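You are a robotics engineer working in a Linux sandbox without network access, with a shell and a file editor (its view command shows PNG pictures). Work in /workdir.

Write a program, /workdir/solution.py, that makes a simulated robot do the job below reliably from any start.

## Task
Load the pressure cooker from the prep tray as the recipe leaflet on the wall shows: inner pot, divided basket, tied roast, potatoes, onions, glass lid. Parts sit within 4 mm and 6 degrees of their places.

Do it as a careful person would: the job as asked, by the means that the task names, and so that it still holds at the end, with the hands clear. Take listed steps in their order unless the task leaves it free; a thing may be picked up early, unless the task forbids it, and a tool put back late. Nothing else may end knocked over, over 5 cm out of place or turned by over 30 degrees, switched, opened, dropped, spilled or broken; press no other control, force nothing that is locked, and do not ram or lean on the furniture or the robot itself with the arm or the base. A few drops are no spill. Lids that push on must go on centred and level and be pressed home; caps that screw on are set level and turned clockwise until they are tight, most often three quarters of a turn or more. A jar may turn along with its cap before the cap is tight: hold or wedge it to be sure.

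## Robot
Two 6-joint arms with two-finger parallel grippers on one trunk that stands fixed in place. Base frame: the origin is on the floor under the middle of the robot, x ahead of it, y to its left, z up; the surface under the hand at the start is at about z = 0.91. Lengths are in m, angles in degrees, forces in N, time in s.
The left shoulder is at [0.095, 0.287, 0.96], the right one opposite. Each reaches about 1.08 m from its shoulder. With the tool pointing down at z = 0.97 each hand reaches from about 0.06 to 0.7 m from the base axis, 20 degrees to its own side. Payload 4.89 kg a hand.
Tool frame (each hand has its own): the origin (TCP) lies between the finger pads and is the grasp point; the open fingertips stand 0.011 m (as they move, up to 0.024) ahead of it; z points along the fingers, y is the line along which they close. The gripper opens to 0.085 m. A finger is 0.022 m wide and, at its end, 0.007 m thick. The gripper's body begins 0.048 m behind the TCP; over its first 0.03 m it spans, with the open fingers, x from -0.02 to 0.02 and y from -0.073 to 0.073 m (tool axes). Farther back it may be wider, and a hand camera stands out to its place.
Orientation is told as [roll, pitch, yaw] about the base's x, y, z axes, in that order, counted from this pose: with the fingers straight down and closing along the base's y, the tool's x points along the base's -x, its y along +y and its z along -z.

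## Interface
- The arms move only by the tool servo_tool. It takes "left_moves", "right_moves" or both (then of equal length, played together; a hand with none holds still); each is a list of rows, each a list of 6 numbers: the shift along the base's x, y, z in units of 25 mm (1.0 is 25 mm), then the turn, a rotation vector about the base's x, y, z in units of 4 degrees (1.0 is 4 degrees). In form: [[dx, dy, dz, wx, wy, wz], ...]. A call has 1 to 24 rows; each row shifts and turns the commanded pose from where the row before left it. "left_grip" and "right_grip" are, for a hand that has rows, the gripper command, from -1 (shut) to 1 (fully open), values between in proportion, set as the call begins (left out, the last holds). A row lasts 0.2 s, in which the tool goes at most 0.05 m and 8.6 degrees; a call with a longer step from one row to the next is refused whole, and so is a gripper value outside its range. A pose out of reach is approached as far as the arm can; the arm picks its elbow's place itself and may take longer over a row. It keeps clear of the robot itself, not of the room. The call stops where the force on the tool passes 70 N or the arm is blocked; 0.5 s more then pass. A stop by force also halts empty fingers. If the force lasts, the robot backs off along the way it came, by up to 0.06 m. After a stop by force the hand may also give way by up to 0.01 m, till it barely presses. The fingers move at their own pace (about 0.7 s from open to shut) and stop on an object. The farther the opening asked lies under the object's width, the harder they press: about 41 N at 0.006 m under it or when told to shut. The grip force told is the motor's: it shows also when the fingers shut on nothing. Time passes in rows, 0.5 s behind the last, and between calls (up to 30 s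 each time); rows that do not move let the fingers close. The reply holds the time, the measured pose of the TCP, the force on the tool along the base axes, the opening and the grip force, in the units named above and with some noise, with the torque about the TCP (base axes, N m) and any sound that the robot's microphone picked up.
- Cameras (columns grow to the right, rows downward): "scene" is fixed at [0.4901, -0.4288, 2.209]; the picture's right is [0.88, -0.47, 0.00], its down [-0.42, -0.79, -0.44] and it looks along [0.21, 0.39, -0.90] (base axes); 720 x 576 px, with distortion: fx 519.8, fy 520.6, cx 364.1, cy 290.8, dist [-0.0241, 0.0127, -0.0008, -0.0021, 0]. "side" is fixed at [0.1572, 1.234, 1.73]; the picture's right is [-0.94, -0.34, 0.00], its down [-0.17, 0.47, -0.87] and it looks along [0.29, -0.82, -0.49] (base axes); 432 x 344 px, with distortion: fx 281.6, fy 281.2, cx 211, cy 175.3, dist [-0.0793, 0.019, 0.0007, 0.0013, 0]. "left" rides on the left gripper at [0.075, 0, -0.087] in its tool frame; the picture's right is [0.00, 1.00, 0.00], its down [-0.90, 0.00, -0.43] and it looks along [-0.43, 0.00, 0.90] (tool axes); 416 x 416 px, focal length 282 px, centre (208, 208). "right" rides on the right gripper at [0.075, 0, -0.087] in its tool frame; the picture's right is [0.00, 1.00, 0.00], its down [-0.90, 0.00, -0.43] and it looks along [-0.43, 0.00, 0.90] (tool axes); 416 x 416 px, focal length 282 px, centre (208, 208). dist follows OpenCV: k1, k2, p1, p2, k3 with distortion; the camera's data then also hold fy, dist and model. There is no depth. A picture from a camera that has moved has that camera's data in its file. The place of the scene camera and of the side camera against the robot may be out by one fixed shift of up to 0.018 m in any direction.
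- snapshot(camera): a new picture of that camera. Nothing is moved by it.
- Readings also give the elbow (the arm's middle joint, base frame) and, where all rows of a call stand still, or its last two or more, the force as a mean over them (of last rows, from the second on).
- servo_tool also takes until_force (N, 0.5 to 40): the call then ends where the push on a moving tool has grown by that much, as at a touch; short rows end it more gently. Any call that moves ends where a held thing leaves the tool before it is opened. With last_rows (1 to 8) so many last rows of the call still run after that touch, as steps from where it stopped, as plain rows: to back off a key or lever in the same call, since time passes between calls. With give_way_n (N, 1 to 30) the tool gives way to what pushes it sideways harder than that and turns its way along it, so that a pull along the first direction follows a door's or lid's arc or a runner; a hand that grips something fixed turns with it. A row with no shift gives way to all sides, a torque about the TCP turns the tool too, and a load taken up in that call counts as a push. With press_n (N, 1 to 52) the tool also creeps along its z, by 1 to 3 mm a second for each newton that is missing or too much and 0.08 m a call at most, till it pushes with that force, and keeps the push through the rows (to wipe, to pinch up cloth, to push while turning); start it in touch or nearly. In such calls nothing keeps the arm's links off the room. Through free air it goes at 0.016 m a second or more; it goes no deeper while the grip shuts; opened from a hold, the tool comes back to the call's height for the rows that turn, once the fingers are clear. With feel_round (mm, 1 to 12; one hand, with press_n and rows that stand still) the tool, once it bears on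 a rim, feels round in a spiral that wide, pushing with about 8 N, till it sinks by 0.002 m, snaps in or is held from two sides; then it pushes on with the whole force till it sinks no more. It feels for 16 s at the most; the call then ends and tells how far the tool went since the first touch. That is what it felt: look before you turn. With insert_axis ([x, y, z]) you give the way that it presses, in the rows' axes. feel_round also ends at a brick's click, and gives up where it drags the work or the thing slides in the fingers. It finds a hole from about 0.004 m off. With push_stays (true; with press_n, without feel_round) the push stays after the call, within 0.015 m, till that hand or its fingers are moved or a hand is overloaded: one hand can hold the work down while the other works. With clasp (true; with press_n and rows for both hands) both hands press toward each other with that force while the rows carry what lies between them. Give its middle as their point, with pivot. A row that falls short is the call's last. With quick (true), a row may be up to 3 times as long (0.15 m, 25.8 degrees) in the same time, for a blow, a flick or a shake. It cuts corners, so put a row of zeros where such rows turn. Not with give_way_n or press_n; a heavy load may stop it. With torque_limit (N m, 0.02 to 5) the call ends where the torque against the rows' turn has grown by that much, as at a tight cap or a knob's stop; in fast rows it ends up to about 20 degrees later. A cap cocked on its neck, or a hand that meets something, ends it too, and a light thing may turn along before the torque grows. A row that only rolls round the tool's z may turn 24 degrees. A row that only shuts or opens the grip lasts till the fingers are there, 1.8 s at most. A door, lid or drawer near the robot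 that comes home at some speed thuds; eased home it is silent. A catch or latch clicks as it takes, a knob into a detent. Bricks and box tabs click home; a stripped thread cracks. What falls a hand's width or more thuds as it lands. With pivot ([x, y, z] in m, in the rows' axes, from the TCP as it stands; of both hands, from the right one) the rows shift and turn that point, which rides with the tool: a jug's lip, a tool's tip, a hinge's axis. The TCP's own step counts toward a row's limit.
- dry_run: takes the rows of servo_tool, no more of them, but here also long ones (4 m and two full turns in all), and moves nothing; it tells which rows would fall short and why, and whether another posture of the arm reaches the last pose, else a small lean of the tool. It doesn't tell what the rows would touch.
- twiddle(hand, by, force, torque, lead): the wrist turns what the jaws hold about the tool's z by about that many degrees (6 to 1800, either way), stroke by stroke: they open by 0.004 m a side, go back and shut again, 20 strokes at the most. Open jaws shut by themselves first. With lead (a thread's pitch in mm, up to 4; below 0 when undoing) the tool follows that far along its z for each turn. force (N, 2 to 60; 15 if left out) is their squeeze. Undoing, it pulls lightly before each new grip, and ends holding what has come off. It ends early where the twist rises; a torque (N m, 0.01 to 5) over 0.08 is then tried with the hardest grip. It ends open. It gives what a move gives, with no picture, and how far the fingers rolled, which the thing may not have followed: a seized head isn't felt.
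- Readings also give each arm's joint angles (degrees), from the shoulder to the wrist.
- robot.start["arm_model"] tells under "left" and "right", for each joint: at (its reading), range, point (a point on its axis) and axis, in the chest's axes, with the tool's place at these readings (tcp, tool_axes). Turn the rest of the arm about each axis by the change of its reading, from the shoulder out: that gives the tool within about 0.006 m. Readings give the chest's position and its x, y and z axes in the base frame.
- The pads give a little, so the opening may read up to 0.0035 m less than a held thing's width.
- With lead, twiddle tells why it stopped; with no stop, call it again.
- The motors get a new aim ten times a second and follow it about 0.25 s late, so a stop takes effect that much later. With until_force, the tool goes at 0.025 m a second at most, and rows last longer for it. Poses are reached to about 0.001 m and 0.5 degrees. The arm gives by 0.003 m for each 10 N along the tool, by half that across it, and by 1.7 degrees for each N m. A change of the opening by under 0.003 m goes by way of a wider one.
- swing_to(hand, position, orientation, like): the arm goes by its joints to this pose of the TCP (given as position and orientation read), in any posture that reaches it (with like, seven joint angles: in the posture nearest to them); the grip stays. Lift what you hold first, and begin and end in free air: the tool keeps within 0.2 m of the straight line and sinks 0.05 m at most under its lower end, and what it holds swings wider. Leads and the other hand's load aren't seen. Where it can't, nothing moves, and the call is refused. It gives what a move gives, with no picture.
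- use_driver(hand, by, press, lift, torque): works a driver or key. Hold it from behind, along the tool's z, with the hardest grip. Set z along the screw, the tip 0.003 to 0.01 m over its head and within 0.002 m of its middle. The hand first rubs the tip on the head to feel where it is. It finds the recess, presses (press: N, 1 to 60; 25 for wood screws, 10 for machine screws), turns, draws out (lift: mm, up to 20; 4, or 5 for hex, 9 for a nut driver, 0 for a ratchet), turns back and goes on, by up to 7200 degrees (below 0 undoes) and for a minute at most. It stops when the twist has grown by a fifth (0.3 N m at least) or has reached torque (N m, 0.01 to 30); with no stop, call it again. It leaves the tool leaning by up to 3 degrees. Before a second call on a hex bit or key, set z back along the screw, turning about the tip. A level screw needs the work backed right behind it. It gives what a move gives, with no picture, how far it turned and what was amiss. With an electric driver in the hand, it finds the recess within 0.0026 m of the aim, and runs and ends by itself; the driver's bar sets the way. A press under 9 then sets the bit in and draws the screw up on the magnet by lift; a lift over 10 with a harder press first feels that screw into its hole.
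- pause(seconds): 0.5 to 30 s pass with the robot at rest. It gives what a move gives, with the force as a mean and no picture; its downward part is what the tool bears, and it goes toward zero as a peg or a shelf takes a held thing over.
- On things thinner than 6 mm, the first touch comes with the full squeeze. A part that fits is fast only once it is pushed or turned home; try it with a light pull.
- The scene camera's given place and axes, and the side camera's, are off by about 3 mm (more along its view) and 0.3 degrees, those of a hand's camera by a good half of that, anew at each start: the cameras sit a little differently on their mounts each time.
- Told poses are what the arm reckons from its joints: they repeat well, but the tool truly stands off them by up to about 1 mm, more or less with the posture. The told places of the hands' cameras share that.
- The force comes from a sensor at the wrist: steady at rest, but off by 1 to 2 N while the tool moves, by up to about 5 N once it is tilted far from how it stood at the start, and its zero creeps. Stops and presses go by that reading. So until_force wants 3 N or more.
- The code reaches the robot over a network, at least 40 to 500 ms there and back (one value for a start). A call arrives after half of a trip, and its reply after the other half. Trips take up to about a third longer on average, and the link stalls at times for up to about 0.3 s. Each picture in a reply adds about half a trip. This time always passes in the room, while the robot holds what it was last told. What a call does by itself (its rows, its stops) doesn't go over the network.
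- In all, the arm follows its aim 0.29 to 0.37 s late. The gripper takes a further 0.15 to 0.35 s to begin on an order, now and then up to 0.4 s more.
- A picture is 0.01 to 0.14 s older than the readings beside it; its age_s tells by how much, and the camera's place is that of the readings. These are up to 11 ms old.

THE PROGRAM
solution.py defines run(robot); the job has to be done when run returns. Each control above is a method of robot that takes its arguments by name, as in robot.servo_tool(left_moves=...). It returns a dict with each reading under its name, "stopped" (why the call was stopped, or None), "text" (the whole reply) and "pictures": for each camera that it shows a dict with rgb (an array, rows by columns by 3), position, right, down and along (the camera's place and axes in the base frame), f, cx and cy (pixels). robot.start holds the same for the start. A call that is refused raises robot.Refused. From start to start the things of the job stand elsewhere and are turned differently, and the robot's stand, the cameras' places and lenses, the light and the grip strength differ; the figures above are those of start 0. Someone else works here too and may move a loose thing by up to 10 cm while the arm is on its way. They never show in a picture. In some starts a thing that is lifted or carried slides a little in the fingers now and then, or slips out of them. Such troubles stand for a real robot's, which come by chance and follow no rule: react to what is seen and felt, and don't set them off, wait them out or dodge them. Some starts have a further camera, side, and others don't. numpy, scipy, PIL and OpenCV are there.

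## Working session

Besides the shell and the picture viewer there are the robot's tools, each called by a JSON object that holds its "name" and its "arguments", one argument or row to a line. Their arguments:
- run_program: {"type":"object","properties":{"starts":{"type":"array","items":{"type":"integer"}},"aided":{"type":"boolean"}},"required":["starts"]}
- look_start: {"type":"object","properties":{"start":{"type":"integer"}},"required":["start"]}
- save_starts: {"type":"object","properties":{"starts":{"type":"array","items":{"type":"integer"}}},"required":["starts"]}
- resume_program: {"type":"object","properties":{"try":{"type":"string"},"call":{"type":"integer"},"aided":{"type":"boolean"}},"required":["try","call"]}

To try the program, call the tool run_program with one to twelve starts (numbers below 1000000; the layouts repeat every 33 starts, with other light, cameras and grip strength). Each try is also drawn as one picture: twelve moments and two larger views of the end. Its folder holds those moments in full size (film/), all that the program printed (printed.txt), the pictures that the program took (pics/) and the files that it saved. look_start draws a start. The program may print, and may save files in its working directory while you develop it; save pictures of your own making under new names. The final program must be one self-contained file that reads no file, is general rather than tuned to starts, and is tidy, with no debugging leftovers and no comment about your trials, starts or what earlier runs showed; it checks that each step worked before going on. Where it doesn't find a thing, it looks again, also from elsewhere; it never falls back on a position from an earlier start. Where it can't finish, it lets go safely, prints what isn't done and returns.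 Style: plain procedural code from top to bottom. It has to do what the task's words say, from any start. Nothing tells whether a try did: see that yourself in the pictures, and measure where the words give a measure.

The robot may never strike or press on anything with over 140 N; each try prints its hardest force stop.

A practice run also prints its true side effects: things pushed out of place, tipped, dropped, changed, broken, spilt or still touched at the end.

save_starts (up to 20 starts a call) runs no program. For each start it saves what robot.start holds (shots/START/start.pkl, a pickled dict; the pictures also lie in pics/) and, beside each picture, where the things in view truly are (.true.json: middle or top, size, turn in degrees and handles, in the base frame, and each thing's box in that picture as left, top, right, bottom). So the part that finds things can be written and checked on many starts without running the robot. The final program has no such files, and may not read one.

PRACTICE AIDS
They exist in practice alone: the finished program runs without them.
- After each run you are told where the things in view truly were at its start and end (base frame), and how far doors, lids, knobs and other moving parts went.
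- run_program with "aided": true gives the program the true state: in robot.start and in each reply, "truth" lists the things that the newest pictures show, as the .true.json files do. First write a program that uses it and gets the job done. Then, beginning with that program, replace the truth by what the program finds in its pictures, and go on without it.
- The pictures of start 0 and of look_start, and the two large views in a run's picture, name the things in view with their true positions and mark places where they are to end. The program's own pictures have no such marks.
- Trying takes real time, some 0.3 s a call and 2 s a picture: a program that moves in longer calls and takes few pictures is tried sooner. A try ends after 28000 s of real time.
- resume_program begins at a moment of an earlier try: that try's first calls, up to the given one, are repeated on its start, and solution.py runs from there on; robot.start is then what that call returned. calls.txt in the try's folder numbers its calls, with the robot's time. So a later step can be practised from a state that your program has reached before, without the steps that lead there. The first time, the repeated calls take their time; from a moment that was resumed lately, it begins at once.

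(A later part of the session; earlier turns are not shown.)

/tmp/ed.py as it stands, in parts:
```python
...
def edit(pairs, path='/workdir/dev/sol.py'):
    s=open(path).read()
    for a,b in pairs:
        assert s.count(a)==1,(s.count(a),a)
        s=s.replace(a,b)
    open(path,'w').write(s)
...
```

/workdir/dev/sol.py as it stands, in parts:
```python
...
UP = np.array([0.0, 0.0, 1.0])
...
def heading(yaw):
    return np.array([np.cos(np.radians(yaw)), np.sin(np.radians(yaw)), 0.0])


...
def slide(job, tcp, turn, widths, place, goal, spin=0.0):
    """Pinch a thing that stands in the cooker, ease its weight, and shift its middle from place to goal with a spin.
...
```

```bash
cd /workdir && sed -n 400,800p dev/sol.py
```

```text
def move(job, hand, point, turn=None, offset=TCP, step=0.04, guard=None):
    """Bring a point of the hand straight to point, step a row; tell how far short a touch of guard N stopped it."""
    turn = job.turns[hand] = job.turns[hand] if turn is None else turn
    start = pose(job, hand)
    origin, angles = start[0] + start[1].apply(offset), start[1].as_euler('xyz', degrees=True)
    swing = turn.as_euler('xyz', degrees=True) - angles
    count, excess = 1, 1
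    while True:
        count = int(np.ceil(count * excess))
        shares = np.arange(1, count + 1) / count
        if guard is None:
            shares -= 0.1 * np.sin(2 * np.pi * shares)
        poses = [start] + [within_reach(hand, origin + share * (point - origin), rpy(*angles + share * swing), offset)
                           for share in shares]
        rows = rows_between(poses + poses[-1:])
        excess = (np.linalg.norm(rows.reshape(-1, 2, 3), axis=2) * [0.025 / step, 0.5]).max()
        if excess <= 1.02 or count > 150:
            break
    options = {} if guard is None else {'until_force': guard}
    touched = any(servo(job, hand, rows[first:first + 24], **options) for first in range(0, len(rows), 24))
    short = np.linalg.norm(pose(job, hand)[0] - poses[-1][0])
    if short > 0.01 and not touched:
        raise Mishap('the arm does not reach there')
    return short if touched else 0.0


def shift(job, hand, by, step=0.015):
    move(job, hand, pose(job, hand)[0] + by, step=step)


def travel(job, hand, point, turn, offset=TCP, height=CLEAR, step=0.04):
    """Go to a pose; unless it is near, by way of a height at which the hand clears everything."""
    here, there = pose(job, hand)[0], point - turn.apply(offset)
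    if gap(here, there) > 0.13:
        if here[2] < height - 0.005:
            move(job, hand, at(here, height), step=step)
        if there[2] < height - 0.005:
            move(job, hand, at(there, height), turn, step=step)
    move(job, hand, point, turn, offset, step)


def lower(job, hand, point, turn=None, offset=TCP, step=0.004, guard=6):
    """Feel the way to point, going on after a mere brush; tell how far short of it the hand stays."""
    short = move(job, hand, point, turn, offset, step, guard)
    for _ in range(3):
        if short < 0.002:
            break
        short, before = move(job, hand, point, turn, offset, step, guard), short
        if before - short < 0.001:
            break
    return short


def set_grip(job, hand, width):
    if abs(job.now[hand + '_gripper_width'] - width) > 0.001 or job.now[hand + '_grip_force'] > 5:
        servo(job, hand, [np.zeros(6)], **{hand + '_grip': min(1.0, width / 0.0425 - 1)})


def park(job, hand):
    travel(job, hand, PARKS[hand], rpy(0, 0, 0))


# ---------------------------------------------------------------- finding

def photo(job, hand):
    picture = job.robot.snapshot(camera=hand)['pictures'][hand]
    return make_view(picture, *pose(job, hand), job.now[hand + '_gripper_width'], job.mounts[hand], job.counter[hand])


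def survey(job):
    """Look along the counter with both hands, each time from elsewhere; calibrate their cameras and note leads."""
    ahead, aside = ((0.43, 0.0), (0.38, 0.08), (0.48, -0.08))[job.surveys % 3]
    job.surveys += 1
    overview = []
    park(job, 'right')
    for hand, stops in (('left', (0.72, 0.44, 0.16)), ('right', (-0.15, -0.45))):
        views, job.mounts[hand] = [], np.zeros(3)
        for y in stops:
            travel(job, hand, np.array([ahead, y + aside, 1.4]), rpy(0, 0, 0))
            set_grip(job, hand, OPEN)
            views.append(photo(job, hand))
        park(job, hand)
        job.mounts[hand], job.counter[hand] = mount_error(views), counter_tones(views)
        for view in views:
            view.eye, view.counter = view.eye + view.turn.apply(job.mounts[hand]), job.counter[hand]
        overview += views
    cooker = job.cooker
    if cooker is None:
        job.leads[COOKER.name] = sightings(COOKER, overview, np.zeros(3))
        if not job.leads[COOKER.name]:
            return
        cooker = job.leads[COOKER.name][0]
    for thing in (POT, BASKET, DIVIDER, ROAST, POTATO, ONION, LID):
        job.leads[thing.name] = sightings(thing, overview, cooker)


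def sightings(thing, views, origin):
    """The places, most likely first, at which distant views show such a thing."""
    middle, half_sizes = thing.area
    fits = search(thing, views, at(origin[:2] + middle, thing.rest), half_sizes)
    return [fit.place for fit in fits if fit.score > 0.8 * thing.good]


def look_at(job, hand, point, distance, elevation, azimuth):
    travel(job, hand, point, rpy(0, elevation - 64.5, azimuth), CAMERA + distance * SIGHT)
    set_grip(job, hand, OPEN)
    return photo(job, hand)


def look_closely(job, hand, thing, guess, aside):
    """The fit of the thing nearest to guess, from a picture centred on it; None if there is none."""
    height, distance, elevation, azimuth = thing.look
    for _ in range(3):
        view = look_at(job, hand, at(guess, thing.rest + height), distance, elevation, azimuth + aside)
        fits = [fit for fit in search(thing, [view], at(guess, thing.rest), (0.13, 0.13)) if fit.score > thing.good]
        if not fits:
            return None
        fit = min(fits, key=lambda fit: gap(fit.place, guess))
        fit.view = view
        if gap(fit.place, guess) < 0.03:
            return fit
        guess = fit.place
    return None


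def take_turn(job, thing, place):
    """The left hand does the loading; the right one fetches vegetables that lie too far off for it."""
    far_off = gap(place, SHOULDERS['left']) > 0.81 or place[1] < -0.22
    hand = 'right' if thing in (POTATO, ONION) and far_off else 'left'
    if hand != job.hand:
        park(job, job.hand)
        job.hand = hand
    return hand


def find(job, thing):
    """Bring a hand over such a thing and give its fit; when the leads run out, survey the counter again."""
    for aside in (0, 25, -25):
        if aside:
            survey(job)
        leads = job.leads.get(thing.name, [])
        while leads:
            fit = look_closely(job, take_turn(job, thing, leads[0]), thing, leads[0], aside)
            if fit is None:
                leads.pop(0)
                continue
            leads[0] = fit.place
            if job.hand == take_turn(job, thing, fit.place):
                return fit
    raise Missing(f'no {thing.name} is to be seen')


def look_at_cooker(job):
    take_turn(job, COOKER, job.cooker)
    return look_at(job, 'left', job.cooker, *COOKER.look[1:3], job.glance)


def peek(job, across=0.0):
    """A picture of the inside of the pot, from just over its rim."""
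    take_turn(job, COOKER, job.cooker)
    place = spot(job.cooker, job.yaw, -0.01, across, CLEAR)
    travel(job, 'left', place, rpy(0, 0, job.yaw + job.glance))
    set_grip(job, 'left', OPEN)
    lower(job, 'left', at(place, 1.17), step=0.01, guard=8)
    view = photo(job, 'left')
    move(job, 'left', place, step=0.015)
    return view


# ---------------------------------------------------------------- holding

def grasp(job, thing, fit, point, turn, depth):
    """Take hold with the hand's point depth ahead of the TCP at point, after a last look from just above.

    Gives the hold: the hand's pose, and the thing's origin and turn in the hand's axes.
    """
    hand, offset = job.hand, -depth * UP
    travel(job, hand, point + turn.apply(thing.hover[0] * UP), turn, offset)
    set_grip(job, hand, thing.opening)
    view = photo(job, hand)
    latest = refine(thing.model, [fit.view, view], fit.place, fit.turn, thing.twists)
    if match(thing.model, [view], latest.place, latest.turn)[0] < thing.hover[1] * fit.score:
        raise Mishap(f'the {thing.name} is no longer where it was seen')
    change = latest.turn * fit.turn.inv()
    point, turn = latest.place + change.apply(point - fit.place), change * turn
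    move(job, hand, point + turn.apply((thing.hover[0] - 0.02) * UP), turn, offset, step=0.015)
    if move(job, hand, point, turn, offset, step=0.005, guard=8) > 0.003:
        raise Mishap(f'the fingers met something on their way to the {thing.name}')
    tcp, turn = within_reach(hand, point, turn, offset)
    job.hold = SimpleNamespace(thing=thing, tcp=tcp, turn=turn, offset=turn.inv().apply(latest.place - tcp),
                               twist=turn.inv() * latest.turn)
    squeeze(job, thing)
    job.hold.width = job.now[hand + '_gripper_width']
    check_hold(job)
    return job.hold


def squeeze(job, thing):
    """Shut the fingers: on the roast only until they hold it, since it is soft."""
    for width in np.arange(0.052, 0.0485, -0.0008) if thing is ROAST else [0.0]:
        servo(job, job.hand, np.zeros((2, 6)), **{job.hand + '_grip': width / 0.0425 - 1})
        if job.now[job.hand + '_grip_force'] > 17:
            break


def holding(job):
    return job.now[job.hand + '_gripper_width'] > 0.003 and job.now[job.hand + '_grip_force'] > 8


def check_hold(job):
    thing, width = job.hold.thing, job.now[job.hand + '_gripper_width']
    if not holding(job) or not thing.widths[0] < width < thing.widths[1]:
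        raise Mishap(f'the {thing.name} is not held as it should be')
    if thing is POT and width > job.hold.width + 0.0015:
        raise Mishap('the pot has slid in the fingers as far as its lip')
    if thing is BASKET and width > job.hold.width + 0.0008:
        raise Mishap('the basket sags in the fingers')


def lift(job, height):
    """Ease the held thing off its support and raise the TCP to height."""
    job.lifted = True
    shift(job, job.hand, 0.03 * UP, step=0.01)
    check_hold(job)
    move(job, job.hand, at(job.hold.tcp, height), step=0.025)
    check_hold(job)


def release(job, width, height=CLEAR):
    set_grip(job, job.hand, width)
    job.hold = None
    here = pose(job, job.hand)[0]
    move(job, job.hand, at(here, min(here[2] + 0.04, height)), step=0.01)
    move(job, job.hand, at(here, height), step=0.025)


def let_go(job):
    """After a mishap: put back what is still held, open the fingers no more than is needed and raise the hand."""
    hand, hold, on_support = job.hand, job.hold, not job.lifted
    if hold and job.lifted and holding(job):
        try:
            travel(job, hand, hold.tcp + 0.07 * UP, hold.turn, height=1.37, step=0.025)
            lower(job, hand, hold.tcp)
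            on_support, job.lifted = True, not holding(job) or gap(hold.tcp, job.cooker) < 0.1
        except Mishap as mishap:
            print(f'While putting the {hold.thing.name} back: {mishap}')
    width = job.now[hand + '_gripper_width'] + 0.012 * (job.now[hand + '_grip_force'] > 5)
    if hold and (on_support or hold.thing is POT):
        width = max(width, hold.thing.opening)
    release(job, min(OPEN, width), max(CLEAR, height_of(job)))


def reachable(job, poses):
    """Whether the hand can pass through these poses."""
    poses = [pose(job, job.hand)] + poses
    return 'every row is in reach' in job.robot.dry_run(**{job.hand + '_moves': rows_between(poses).tolist()})['text']


# ---------------------------------------------------------------- the steps

def find_cooker(job):
    fit = find(job, COOKER)
    yaws = np.arange(-45, 45, 0.5)
    turns = Rotation.from_rotvec(np.outer(yaws + 90, UP), degrees=True)
    job.cooker = fit.place
    job.yaw = yaws[match(HANDLES, [fit.view], np.tile(fit.place, (len(yaws), 1)), turns, 1.3).argmax()]


def cooker_found(job):
    return job.cooker is not None


def note_miss(job, name, miss, turned=0.0):
    """Keep, for the report at the end, how far a thing stays off its place."""
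    job.flaws.pop(name, None)
    if miss > 0.004 or abs(turned) > 6:
        job.flaws[name] = f'{miss * 1000:.0f} mm and {abs(turned):.0f} degrees off'


def pot_grip(fit, azimuth):
    """Where the fingertips go, and the hand's turn, for the pot's wall on the side that faces away from azimuth."""
    turn = rpy(-11.5, 0, 90 + azimuth)
    return fit.place - 0.051 * UP - 0.11 * heading(azimuth) - turn.apply([0, 0.005, 0]), turn


def put_pot(job):
    """Take the pot by a flat of its near wall and lower it until the outer finger meets the cooker's ring."""
    fit = find(job, POT)
    for middle in range(0, -60, -FACET):
        point, turn = pot_grip(fit, middle)
        if reachable(job, [(point + turn.apply(back * UP), turn) for back in (0.15, 0.024)]):
            break
    for azimuth in (middle, middle - FACET / 3, middle - 2 * FACET / 3):
        if job.hold:
            release(job, POT.opening, 1.13)
        hold = grasp(job, POT, fit, *pot_grip(fit, azimuth), 0.024)
        if job.now['left_gripper_width'] < 0.0107:
            break
    tcp, turn = pose(job, 'left')
    swung = refine(HELD_POT, [photo(job, 'left')], at(tcp + 0.109 * heading(azimuth), POT.rest), fit.turn,
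                   line(azimuth + 90), span=5)
    hold.offset[0] = turn.inv().apply(swung.place - tcp)[0]
    lift(job, 1.315)
    turn = rpy(-11.5, 0, 90 + job.yaw - FACET / 2)
    move(job, 'left', np.array([min(tcp[0], job.cooker[0] - 0.11), job.cooker[1], 1.315]), turn, step=0.025)
    check_hold(job)
    bottom = hold.offset + hold.twist.apply([0.0, 0.0, -0.165])
    if move(job, 'left', job.cooker + 0.025 * UP, turn, bottom, step=0.02, guard=12) > 0.003:
        raise Mishap('the pot hangs too low to pass over the cooker')
    if lower(job, 'left', job.cooker - 0.08 * UP, turn, bottom, step=0.005) > 0.005:
        raise Mishap('the pot catches on the cooker')
    move(job, 'left', job.cooker - 0.15 * UP, turn, bottom, step=0.003, guard=5)
    shift(job, 'left', 0.002 * UP)
    for width in np.arange(0.0135, 0.036, 0.0035):
        set_grip(job, 'left', width)
    release(job, 0.04)


def pot_placed(job, slack=0.0015):
    """Whether the pot is in the cooker; if it is off the middle, it is first slid there by its rim."""
    azimuth = job.yaw - FACET / 2
    for tries_left in range(3, -1, -1):
        view = look_at_cooker(job)
        fit = refine(POT.model, [view], at(job.cooker, POT_RIM), rpy(0, 0, 0), SHIFTS, span=4)
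        if match(POT.model[:1], [view], fit.place, fit.turn)[0] < 0.76:
            return False
        job.pot = fit.place
        if gap(job.pot, job.cooker) < slack or not tries_left:
            break
        tcp = at(job.pot - 0.1118 * heading(azimuth), 1.178)
        slide(job, tcp, rpy(0, 0, 90 + azimuth), (0.03, 0), job.pot, job.cooker)
    note_miss(job, POT.name, gap(job.pot, job.cooker))
    return True


def slide(job, tcp, turn, widths, place, goal, spin=0.0):
    """Pinch a thing that stands in the cooker, ease its weight, and shift its middle from place to goal with a spin.

    The widths are the fingers' as they come and go, and the one that they are to shut to.
    """
    offset = turn.inv().apply(at(place, tcp[2]) - tcp)
    travel(job, 'left', at(tcp, 1.2), turn)
    set_grip(job, 'left', widths[0])
    if lower(job, 'left', tcp, step=0.005, guard=6) < 0.003:
        set_grip(job, 'left', widths[1])
        for point, turned in ((place, turn), (goal, rpy(0, 0, spin) * turn)):
            move(job, 'left', at(point, max(tcp[2] + 0.0017, height_of(job))), turned, offset, step=0.002)
        move(job, 'left', at(goal, max(tcp[2], height_of(job) - 0.0017)), offset=offset)
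    release(job, widths[0])


def put_basket(job):
    """Take the basket by its near grip and stand it in the pot with the grips front and back."""
    fit = find(job, BASKET)
    yaw = axis_yaw(fit.yaw)
    side = 1 if yaw < 0 else -1
    hold = grasp(job, BASKET, fit, spot(fit.place, yaw, -0.09, 0, 1.02), rpy(0, 0, yaw + 90 * side), 0.024)
    lift(job, 1.335)
    turn, middle = rpy(0, 0, job.yaw + 90 * side), (job.cooker + job.pot) / 2
    move(job, 'left', spot(middle, job.yaw, -0.33, 0, 1.335), turn, step=0.025)
    check_hold(job)
    if move(job, 'left', at(middle, 1.2), turn, hold.offset, step=0.02, guard=12) > 0.003:
        raise Mishap('the basket hangs too low to pass over the cooker')
    if lower(job, 'left', at(middle, 1.075), turn, hold.offset, step=0.005) > 0.01:
        raise Mishap('the basket catches on the pot')
    turn = rpy(0, 3, 0) * turn
    lower(job, 'left', spot(middle, job.yaw, -0.001, 0, 1.05), turn, hold.offset, step=0.005)
    lower(job, 'left', spot(middle, job.yaw, -0.001, 0, BASKET_FOOT), turn, hold.offset, step=0.003, guard=5)
    shift(job, 'left', 0.002 * UP)
    release(job, 0.015)


def see_basket(job, view):
    fit = refine(LOADED_BASKET, [view], job.basket.place, job.basket.turn, SHIFTS_AND_SPIN, span=4)
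    if match(LOADED_BASKET[1:], [view], fit.place, fit.turn)[0] > 0.48:
        job.basket = fit
    return fit is job.basket


def basket_placed(job, slack=0.0017):
    """Whether the basket stands in the pot; if it is off its place, it is first slid there by its far grip's ends."""
    pot_placed(job, slack)
    middle = at((job.cooker + job.pot) / 2, BASKET_FOOT)
    job.basket = SimpleNamespace(place=middle, turn=rpy(0, 0, job.yaw))
    for tries_left in range(3, -1, -1):
        if not see_basket(job, peek(job)):
            return False
        place, yaw = job.basket.place, job.basket.yaw
        if gap(place, middle) < slack and abs(job.yaw - yaw) < 1200 * slack or not tries_left:
            break
        tips = in_basket(job, 0.085 - max(0, (place - middle) @ heading(yaw)), 0, 1.118)
        turn = rpy(0, min(-10, least_pitch(tips + 0.01 * heading(yaw), yaw, -0.022 * UP)), yaw)
        slide(job, tips + turn.apply(0.022 * UP), turn, (0.048, 0), place, middle, job.yaw - yaw)
    note_miss(job, BASKET.name, gap(place, job.cooker), job.yaw - yaw)
    return True


def in_basket(job, along, across, height):
    return spot(job.basket.place, job.basket.yaw, along, across, height)
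```

```bash
cd /workdir && sed -n 800,1200p dev/sol.py
```

```text
    return spot(job.basket.place, job.basket.yaw, along, across, height)


def put_divider(job, side):
    """Take a divider by its tab and let it down into the basket's guides."""
    fit = find(job, DIVIDER)
    slot = in_basket(job, -0.0008, side * 0.035, DIVIDER_FOOT)
    pitch = max(-9, least_pitch(at(slot, 1.155), 0))
    hold = grasp(job, DIVIDER, fit, fit.place + 0.082 * UP, rpy(0, pitch, axis_yaw(fit.yaw)), 0.001)
    lift(job, 1.29)
    turn = rpy(0, pitch, job.basket.yaw)
    move(job, 'left', at(slot, 1.2), turn, hold.offset, step=0.03)
    check_hold(job)
    move(job, 'left', at(slot, 1.1), turn, hold.offset, step=0.015)
    if lower(job, 'left', slot - 0.002 * UP, turn, hold.offset) > 0.03:
        raise Mishap('the divider misses its guides')
    shift(job, 'left', 0.001 * UP)
    release(job, 0.02)


def divider_placed(job, side):
    view = peek(job)
    see_basket(job, view)
    slot = in_basket(job, 0, side * 0.035, DIVIDER_FOOT)
    fit = refine(DIVIDER.model, [view], slot, job.basket.turn, SHIFTS)
    note_miss(job, job.step, gap(fit.place, slot))
    return fit.score > 0.8 * DIVIDER.good and gap(fit.place, slot) < 0.007


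def see_held_roast(job):
    """The fit of the roast between the fingers, where it may have slid along or down, and dipped."""
    view = photo(job, 'left')
    twists = np.array([np.r_[view.turn.apply(by), view.turn.apply(about)] for by, about in
                       (([0.002, 0, 0], TCP), ([0, 0, 0.002], TCP), (TCP, [0, 1.5, 0]))])
    place, turn = view.tcp + view.turn.apply(job.hold.offset), view.turn * job.hold.twist
    fit = refine(ROAST.model, [view], place, turn, twists, span=3)
    fit.view, fit.along = view, view.turn.inv().apply(fit.place - view.tcp)[0]
    return fit


def marbling(fit, along=0.0, roll=0.0):
    """The pattern on the roast's back as a unit vector, supposing that it is shifted and rolled from its fit."""
    points = fit.place + (ROAST_BACK + [along, 0, 0]) @ (fit.turn * rpy(roll, 0, 0)).as_matrix().T
    redness = sample(fit.view.tones[..., 1], project(fit.view, points))
    redness -= cv2.GaussianBlur(redness, (0, 0), 5)
    return unit((redness - redness.mean(1, keepdims=True)).ravel())


def roast_roll(before, after):
    """How far the roast has rolled about its length between two fits."""
    pattern, trials = marbling(before), itertools.product(np.arange(-4, 5) / 1000, np.arange(-15, 15, 0.25))
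    return max(trials, key=lambda trial: marbling(after, *trial) @ pattern)[1]


def put_roast(job):
    """Take the roast by its middle, lower it between the dividers' tabs and let it slide home between their plates."""
    if gap(job.basket.place, job.cooker) > 0.0028:
        basket_placed(job)
    fit = find(job, ROAST)
    if job.relay is None:
        relay = np.maximum(fit.place, [0, -0.16, 0])
        job.relay = relay + max(0, gap(relay, SHOULDERS['left']) - 0.78) * unit(SHOULDERS['left'] - relay)
    hold = grasp(job, ROAST, fit, fit.place, rpy(0, 0, axis_yaw(fit.yaw)), 0.01)
    taken = see_held_roast(job)
    lift(job, 1.235)
    turn = rpy(0, 0, job.basket.yaw)
    move(job, 'left', in_basket(job, 0, 0, 1.22), turn, hold.offset, step=0.025)
    check_hold(job)
    move(job, 'left', in_basket(job, 0, 0, 1.15), turn, hold.offset, step=0.015)
    fit = see_held_roast(job)
    if abs(roast_roll(taken, fit)) > 1.6 and job.tries_left > 3:
        raise Mishap('the roast has rolled in the fingers and would not land square')
    slid = fit.along - 0.0017 if fit.score > 0.2 and abs(fit.along - 0.0017) > 0.0022 else 0.0
    if lower(job, 'left', in_basket(job, -0.0005 - slid, 0, 1.1175), turn) > 0.006:
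        raise Mishap('the roast does not pass between the dividers')
    release(job, 0.064)


def roast_placed(job):
    """Whether the roast lies between the dividers; if it is off its place, it is first slid there by its shoulders."""
    for along in (0.042, -0.036, None):
        view = peek(job)
        see_basket(job, view)
        place, yaw = in_basket(job, 0, 0, ROAST_AXIS), job.basket.yaw
        fit = distinct(refine(LOADED_ROAST, [view], place + ahead * heading(yaw), job.basket.turn, SHIFTS_AND_SPIN)
                       for ahead in np.arange(-0.016, 0.017, 0.004))[0]
        if fit.score < 0.6:
            return False
        ahead, aside, _ = job.basket.turn.inv().apply(fit.place - place)
        if abs(ahead) < 0.003 and abs(aside) < 0.0018 and abs(fit.yaw - yaw) < 2.6 or along is None:
            break
        pitch = least_pitch(in_basket(job, along, 0, 1.065), yaw, -0.02 * UP)
        tips, turn = in_basket(job, along, 0, 1.063 - 0.0002 * pitch), rpy(0, pitch, yaw)
        slide(job, tips + turn.apply(0.02 * UP), turn, (0.05, 0.034), tips, tips - 0.7 * ahead * heading(yaw))
    note_miss(job, ROAST.name, gap(fit.place, place), fit.yaw - yaw)
    return True


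def free_yaw(fit):
    """The yaw at which the fingers come down on the plainest ground beside a vegetable, clear of its neighbours."""
    others = [other.place for thing in (POTATO, ONION) for other in search(thing, [fit.view], fit.place, (0.09, 0.09))
              if other.score > 0.8 * thing.good and gap(other.place, fit.place) > 0.03]
    edges = np.linalg.norm(edge_field(fit.view, 'any', 2.0), axis=2)

    def cost(yaw):
        prints = np.array([spot(fit.place, yaw, along, side * across, fit.place[2])
                           for along in (-0.012, 0, 0.012) for across in (0.032, 0.04, 0.048) for side in (1, -1)])
        room = min([0.04] + [gap(point, other) for point in prints for other in others])
        return sample(edges, project(fit.view, prints)).mean() - 100 * room + 0.002 * abs(yaw)

    return min(range(-75, 76, 15), key=cost)


def fetch(job, thing, fit):
    """With the right hand, bring a vegetable to where the roast lay."""
    hold = grasp(job, thing, fit, fit.place, rpy(0, 0, free_yaw(fit)), 0.013)
    lift(job, 1.05)
    place = at(job.relay, thing.rest)
    move(job, 'right', at(place, 1.03), rpy(0, 0, 0), hold.offset, step=0.03)
    check_hold(job)
    move(job, 'right', place + 0.025 * UP, offset=hold.offset, step=0.015)
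    lower(job, 'right', place + 0.001 * UP, offset=hold.offset, guard=4)
    release(job, thing.opening, 1.1)
    job.leads[thing.name][0], job.lifted = place, False


def vegetable_place(job, side, end):
    """The place in the far (end 1) or near (-1) half of a side's compartment."""
    return in_basket(job, 0.0255 * end, 0.0638 * side, VEGETABLE_MIDDLE)


def vegetable_turn(job, side, end, alone):
    """The hand's roll, pitch and yaw that fit between the walls there, with or without a neighbour."""
    roll, pitch, skew = (9, -14, 15) if alone else (0, -13, 23)
    return -roll * end * side, pitch, job.basket.yaw + side * (90 - skew * end)


def put_vegetable(job, thing, side, end):
    """Lower a vegetable to its place, the far one first; the near one only as deep as the far one lets the fingers."""
    fit = find(job, thing)
    if job.hand == 'right':
        fetch(job, thing, fit)
        fit = find(job, thing)
    if job.hand == 'right':
        raise Mishap(f'the {thing.name} is still out of reach')
    roll, pitch, yaw = vegetable_turn(job, side, end, end > 0)
    turn = rpy(roll, pitch, free_yaw(fit))
    hold = grasp(job, thing, fit, fit.place + turn.apply([0.004, 0, 0]), turn, 0.015)
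    lift(job, CLEAR)
    place = vegetable_place(job, side, end) + (0.007 if end > 0 else 0.0175) * UP
    move(job, 'left', at(place, 1.205), rpy(roll, pitch, yaw), hold.offset, step=0.03)
    check_hold(job)
    move(job, 'left', at(place, 1.12), offset=hold.offset, step=0.015)
    if lower(job, 'left', place, offset=hold.offset, guard=5) > 0.025:
        raise Mishap(f'the {thing.name} does not pass into its compartment')
    release(job, 0.0495)


def see_vegetables(job, side):
    """The fits, best first, of what lies in a side's compartment, with the holes in its floor smoothed away."""
    view = peek(job, 0.035 * side)
    see_basket(job, view)
    view.tones, view.edges = cv2.medianBlur(view.tones, 5), {}
    fits = [refine(LOADED_VEGETABLE, [view], in_basket(job, along, 0.063 * side, VEGETABLE_MIDDLE), rpy(0, 0, 0),
                   SHIFTS, span=4) for along in (0.027, 0.009, -0.009, -0.027)]
    return distinct(fit for fit in fits if fit.score > 0.58)


def vegetable_placed(job, thing, side, end):
    """Whether the compartment holds what it should by now; what is off its place is first slid there by its top."""
    ends = (1,) if end > 0 else (1, -1)
    for tries_left in range(4, -1, -1):
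        fits = see_vegetables(job, side)
        if len(fits) < len(ends):
            return False
        places = dict(zip(ends, sorted((fit.place for fit in fits[:len(ends)]), key=lambda place: -place[0])))
        miss, end = max((gap(places[end], vegetable_place(job, side, end)), end) for end in ends)
        if miss < 0.002 or not tries_left:
            break
        turn = rpy(*vegetable_turn(job, side, end, len(ends) == 1))
        tcp = at(places[end], 1.042 if len(ends) == 1 else 1.043) + turn.apply([0.005, 0, 0.0215])
        slide(job, tcp, turn, (0.0455, 0.033), places[end], vegetable_place(job, side, end))
    note_miss(job, thing.name, miss)
    return True


def take_lid(job, fit):
    return grasp(job, LID, fit, fit.place + 0.035 * UP, rpy(0, -25, 25), 0.017)


def vent_spin(job, fit):
    """The turn that brings the lid's vent to the cooker's right, where the lid's flats face the pot's."""
    spins = np.arange(-40, 40, 0.5)
    scores = match(VENT, [fit.view], [fit.place + 0.085 * heading(job.yaw - 91.7 - spin) for spin in spins], fit.turn)
    return spins[scores.argmax()] if scores.max() > 0.45 else 0


def press_down(job, rows):
    """Play rows with a light push downward; give the height of the TCP after them."""
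    for first in range(0, len(rows), 24):
        servo(job, 'left', rows[first:first + 24], press_n=8, insert_axis=[0, 0, -1])
    return height_of(job)


def seat_lid(job, turn):
    """Feel the height of the pot's rim, then stir the held lid about on it, at several turns, until it sinks in."""
    offset, still = job.hold.offset, np.zeros((8, 6))
    aside = job.pot + 0.01 * turn.apply([0, 1, 0])
    move(job, 'left', at(aside, POT_RIM + 0.015), turn, offset, step=0.01)
    check_hold(job)
    lower(job, 'left', at(aside, POT_RIM - 0.005), turn, offset, step=0.003, guard=5)
    on_rim = height_of(job)
    stir = rows_between([(0.0028 * sway * heading(30 * n), rpy(0, 0, 2 * sway * np.sin(0.4 * n)))
                         for n, sway in enumerate(np.sin(np.linspace(0, np.pi, 49)))])
    for spin in FACET * np.array([0, 0.25, -0.25, 0.5, 0]):
        move(job, 'left', at(pose(job, 'left')[0], on_rim + 0.005), step=0.004)
        turned = rpy(0, 0, spin) * turn
        move(job, 'left', at(job.pot - turned.apply(offset), on_rim + 0.003), turned, step=0.004)
        job.lid_sunk = any(press_down(job, rows) < on_rim - 0.0057 for rows in (still, stir))
        if job.lid_sunk:
            break
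    release(job, LID.opening, 1.3)


def put_lid(job):
    """Centre the load while the pot is still open, then take the lid by its knob and seat it in the pot's mouth."""
    if job.lid_sunk is None:
        basket_placed(job, 0.0014)
        job.lid_sunk = False
    fit = find(job, LID)
    spin = vent_spin(job, fit)
    hold = take_lid(job, fit)
    lift(job, hold.tcp[2] + 0.035)
    clear = np.array([min(hold.tcp[0], job.cooker[0] - 0.12), hold.tcp[1], hold.tcp[2] + 0.06])
    move(job, 'left', clear, step=0.02)
    move(job, 'left', at(clear, 1.25), step=0.025)
    check_hold(job)
    move(job, 'left', at(job.pot, 1.195), rpy(0, 0, spin) * hold.turn, hold.offset, step=0.025)
    seat_lid(job, job.turns['left'])


def centring(job, lid):
    """The shift and spin of the seated lid that bring it, and the basket seen through it, into line with the cooker."""
    basket = refine(COVERED_BASKET, [lid.view], at(lid.place, BASKET_FOOT), rpy(0, 0, job.yaw), SHIFTS_AND_SPIN, span=3)
    if basket.score < 0.4 or gap(basket.place, lid.place) > 0.006:
        return at(job.cooker - lid.place, 0) - [0.0009, 0, 0], 0.0
    return at(job.cooker - (lid.place + 2 * basket.place) / 3, 0) - [0.0006, 0, 0], job.yaw - basket.yaw


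def lid_placed(job):
    """Whether the lid is on the pot; it is first seated again if it has not sunk in, and centres the load."""
    for tries_left in range(4, -1, -1):
        view = look_at_cooker(job)
        start = at(job.pot, LID_FOOT if job.lid_sunk else POT_RIM - 0.001)
        knob = refine(LID.model[1:], [view], start, rpy(0, 0, 0), SHIFTS, span=8)
        if knob.score < 0.67:
            return False
        fit = refine(LID.model, [view], knob.place, knob.turn, SHIFTS)
        fit.view = view
        by, spin = centring(job, fit)
        if job.lid_sunk and np.linalg.norm(by) < 0.0012 and abs(spin) < 1.2 or not tries_left:
            break
        hold = take_lid(job, fit)
        if job.lid_sunk:
            tcp, turn = pose(job, 'left')
            for slack in (1, 0):
                move(job, 'left', tcp + turn.apply(hold.offset) + by + slack * min(0.0015, gap(by, TCP)) * unit(by),
                     rpy(0, 0, spin + slack * np.clip(spin, -1, 1)) * turn, hold.offset, step=0.001)
            release(job, LID.opening, 1.3)
        else:
            shift(job, 'left', 0.015 * UP, step=0.005)
            seat_lid(job, rpy(0, 0, vent_spin(job, fit)) * hold.turn)
    note_miss(job, LID.name, np.linalg.norm(fit.place - at(job.cooker, LID_FOOT)), spin)
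    return True


STEPS = [
    ('find the cooker', COOKER, find_cooker, cooker_found, ()),
    ('inner pot', POT, put_pot, pot_placed, ()),
    ('basket', BASKET, put_basket, basket_placed, ()),
    ('left divider', DIVIDER, put_divider, divider_placed, (1,)),
    ('right divider', DIVIDER, put_divider, divider_placed, (-1,)),
    ('roast', ROAST, put_roast, roast_placed, ()),
    ('first potato', POTATO, put_vegetable, vegetable_placed, (POTATO, -1, 1)),
    ('second potato', POTATO, put_vegetable, vegetable_placed, (POTATO, -1, -1)),
    ('first onion', ONION, put_vegetable, vegetable_placed, (ONION, 1, 1)),
    ('second onion', ONION, put_vegetable, vegetable_placed, (ONION, 1, -1)),
    ('lid', LID, put_lid, lid_placed, ()),
]


def work_at(job, name, thing, put, placed, details):
    """Do a step until its check passes, letting go safely after each mishap.

    What was lifted is sought in the cooker, then on the counter, then in the cooker again at another angle.
    """
    job.step, job.lifted, job.glance, looked = name, False, 0, False
    for tries_left in range(8, -1, -1):
        job.tries_left = tries_left
        try:
            if not job.lifted:
                put(job, *details)
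            if placed(job, *details):
                job.leads[thing.name] = job.leads[thing.name][1:]
                return True
            print(f'{name}: not seen in its place')
            job.lifted, looked = False, True
        except Missing:
            if job.glance or not looked:
                raise
            job.lifted, job.glance = True, 15
        except (Mishap, job.robot.Refused) as mishap:
            print(f'{name}: {mishap}')
            let_go(job)
    return False


def run(robot):
    job = SimpleNamespace(robot=robot, now=robot.start, hand='left', hold=None, surveys=0, leads={}, flaws={},
                          cooker=None, relay=None, lid_sunk=None, mounts={},
                          turns={hand: rpy(0, 0, 0) for hand in SHOULDERS},
                          counter={hand: np.zeros(3) for hand in SHOULDERS})
    to_do = list(STEPS)
    try:
        survey(job)
        while to_do and work_at(job, *to_do[0]):
            to_do.pop(0)
        park(job, job.hand)
    except (Mishap, Missing, robot.Refused) as trouble:
        print(f'Stopping: {trouble}')
    for name, flaw in job.flaws.items():
        print(f'{name}: {flaw}')
    print('Not done: ' + ', '.join(step[0] for step in to_do) if to_do else 'The cooker is loaded.')
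```

```bash
cd /workdir && cp dev/sol.py dev/sol_048.py && cat > /tmp/e.py <<'EOF'
import sys; sys.path.insert(0,'dev')
from ed import edit
edit([("""abs(fit.yaw - yaw) < 2.6 or along is None:""","""abs(fit.yaw - yaw) < 3 or along is None:"""),
("""        slide(job, tips + turn.apply(0.02 * UP), turn, (0.05, 0.034), tips, tips - 0.7 * ahead * heading(yaw))
""","""        pinch, back = (0.034, 0.7 * ahead) if abs(ahead) >= 0.003 else (0.036, 0.0)
        slide(job, tips + turn.apply(0.02 * UP), turn, (0.05, pinch), tips, tips - back * heading(yaw))
""")])
EOF
cat dev/ed.py; python3 /tmp/e.py; diff dev/sol_048.py dev/sol.py; awk 'length>120' dev/sol.py; python3 -m pyflakes dev/sol.py 2>&1 | head; python3 -c "import ast;ast.parse(open('dev/sol.py').read())" && cp dev/sol.py solution.py && cp dev/sol.py dev/sol_049.py; diff dev/sol_044.py dev/sol.py
```

```text
import sys
def edit(pairs, path='/workdir/dev/sol.py'):
    s=open(path).read()
    for a,b in pairs:
        assert s.count(a)==1,(s.count(a),a)
        s=s.replace(a,b)
    open(path,'w').write(s)
def redef(name,new,path='/workdir/dev/sol.py'):
    s=open(path).read(); i=s.index('\ndef %s('%name)+1; j=s.find('\n\n\n',i); j=len(s) if j<0 else j
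    open(path,'w').write(s[:i]+new.strip('\n')+(s[j:] or '\n'))
889c889
<         if abs(ahead) < 0.003 and abs(aside) < 0.0018 and abs(fit.yaw - yaw) < 2.6 or along is None:
---
>         if abs(ahead) < 0.003 and abs(aside) < 0.0018 and abs(fit.yaw - yaw) < 3 or along is None:
893c893,894
<         slide(job, tips + turn.apply(0.02 * UP), turn, (0.05, 0.034), tips, tips - 0.7 * ahead * heading(yaw))
---
>         pinch, back = (0.034, 0.7 * ahead) if abs(ahead) >= 0.003 else (0.036, 0.0)
>         slide(job, tips + turn.apply(0.02 * UP), turn, (0.05, pinch), tips, tips - back * heading(yaw))
python3.13: No module named pyflakes
283c283
<     hover=(0.06, 0.6), opening=0.03, widths=(0.005, 0.011))
---
>     hover=(0.066, 0.6), opening=0.03, widths=(0.005, 0.011))
395c395,396
<     touched, freed = 'as much as was asked' in stopped, 'left the tool' in stopped and hand + '_grip' in options
---
>     touched = 'as much as was asked' in stopped
>     freed = 'left the tool' in stopped and (job.hold is None or hand + '_grip' in options)
555c556
<     return look_at(job, 'left', job.cooker, *COOKER.look[1:])
---
>     return look_at(job, 'left', job.cooker, *COOKER.look[1:3], job.glance)
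562c563
<     travel(job, 'left', place, rpy(0, 0, job.yaw))
---
>     travel(job, 'left', place, rpy(0, 0, job.yaw + job.glance))
725c726
<         if match(POT.model[:1], [view], fit.place, fit.turn)[0] < 0.66:
---
>         if match(POT.model[:1], [view], fit.place, fit.turn)[0] < 0.76:
775c776
<     if fit.score > 0.72:
---
>     if match(LOADED_BASKET[1:], [view], fit.place, fit.turn)[0] > 0.48:
807c808
<     hold = grasp(job, DIVIDER, fit, fit.place + 0.082 * UP, rpy(0, pitch, axis_yaw(fit.yaw)), 0.007)
---
>     hold = grasp(job, DIVIDER, fit, fit.place + 0.082 * UP, rpy(0, pitch, axis_yaw(fit.yaw)), 0.001)
813c814
<     if lower(job, 'left', slot - 0.002 * UP, turn, hold.offset) > 0.015:
---
>     if lower(job, 'left', slot - 0.002 * UP, turn, hold.offset) > 0.03:
871,872c872,873
<     slid = fit.along - 0.0016 if fit.score > 0.2 else 0.0
<     if lower(job, 'left', in_basket(job, -slid, 0, 1.1175), turn) > 0.006:
---
>     slid = fit.along - 0.0017 if fit.score > 0.2 and abs(fit.along - 0.0017) > 0.0022 else 0.0
>     if lower(job, 'left', in_basket(job, -0.0005 - slid, 0, 1.1175), turn) > 0.006:
878c879
<     """Whether the roast lies between the dividers; if it is aside or askew, it is first centred by its shoulders."""
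---
>     """Whether the roast lies between the dividers; if it is off its place, it is first slid there by its shoulders."""
883,884c884,885
<         fit = refine(LOADED_ROAST, [view], place, job.basket.turn, line(yaw), span=10)
<         fit = refine(LOADED_ROAST, [view], fit.place, fit.turn, SHIFTS_AND_SPIN, span=3)
---
>         fit = distinct(refine(LOADED_ROAST, [view], place + ahead * heading(yaw), job.basket.turn, SHIFTS_AND_SPIN)
>                        for ahead in np.arange(-0.016, 0.017, 0.004))[0]
887c888,889
<         if abs((fit.place - place) @ heading(yaw + 90)) < 0.0018 and abs(fit.yaw - yaw) < 2.6 or along is None:
---
>         ahead, aside, _ = job.basket.turn.inv().apply(fit.place - place)
>         if abs(ahead) < 0.003 and abs(aside) < 0.0018 and abs(fit.yaw - yaw) < 3 or along is None:
891c893,894
<         slide(job, tips + turn.apply(0.02 * UP), turn, (0.05, 0.036), tips, tips)
---
>         pinch, back = (0.034, 0.7 * ahead) if abs(ahead) >= 0.003 else (0.036, 0.0)
>         slide(job, tips + turn.apply(0.02 * UP), turn, (0.05, pinch), tips, tips - back * heading(yaw))
1090,1091c1093,1097
<     """Do a step until its check passes, letting go safely after each mishap; what was lifted is looked for first."""
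<     job.step, job.lifted = name, False
---
>     """Do a step until its check passes, letting go safely after each mishap.
> 
>     What was lifted is sought in the cooker, then on the counter, then in the cooker again at another angle.
>     """
>     job.step, job.lifted, job.glance, looked = name, False, 0, False
1101c1107,1111
<             job.lifted = False
---
>             job.lifted, looked = False, True
>         except Missing:
>             if job.glance or not looked:
>                 raise
>             job.lifted, job.glance = True, 15
```

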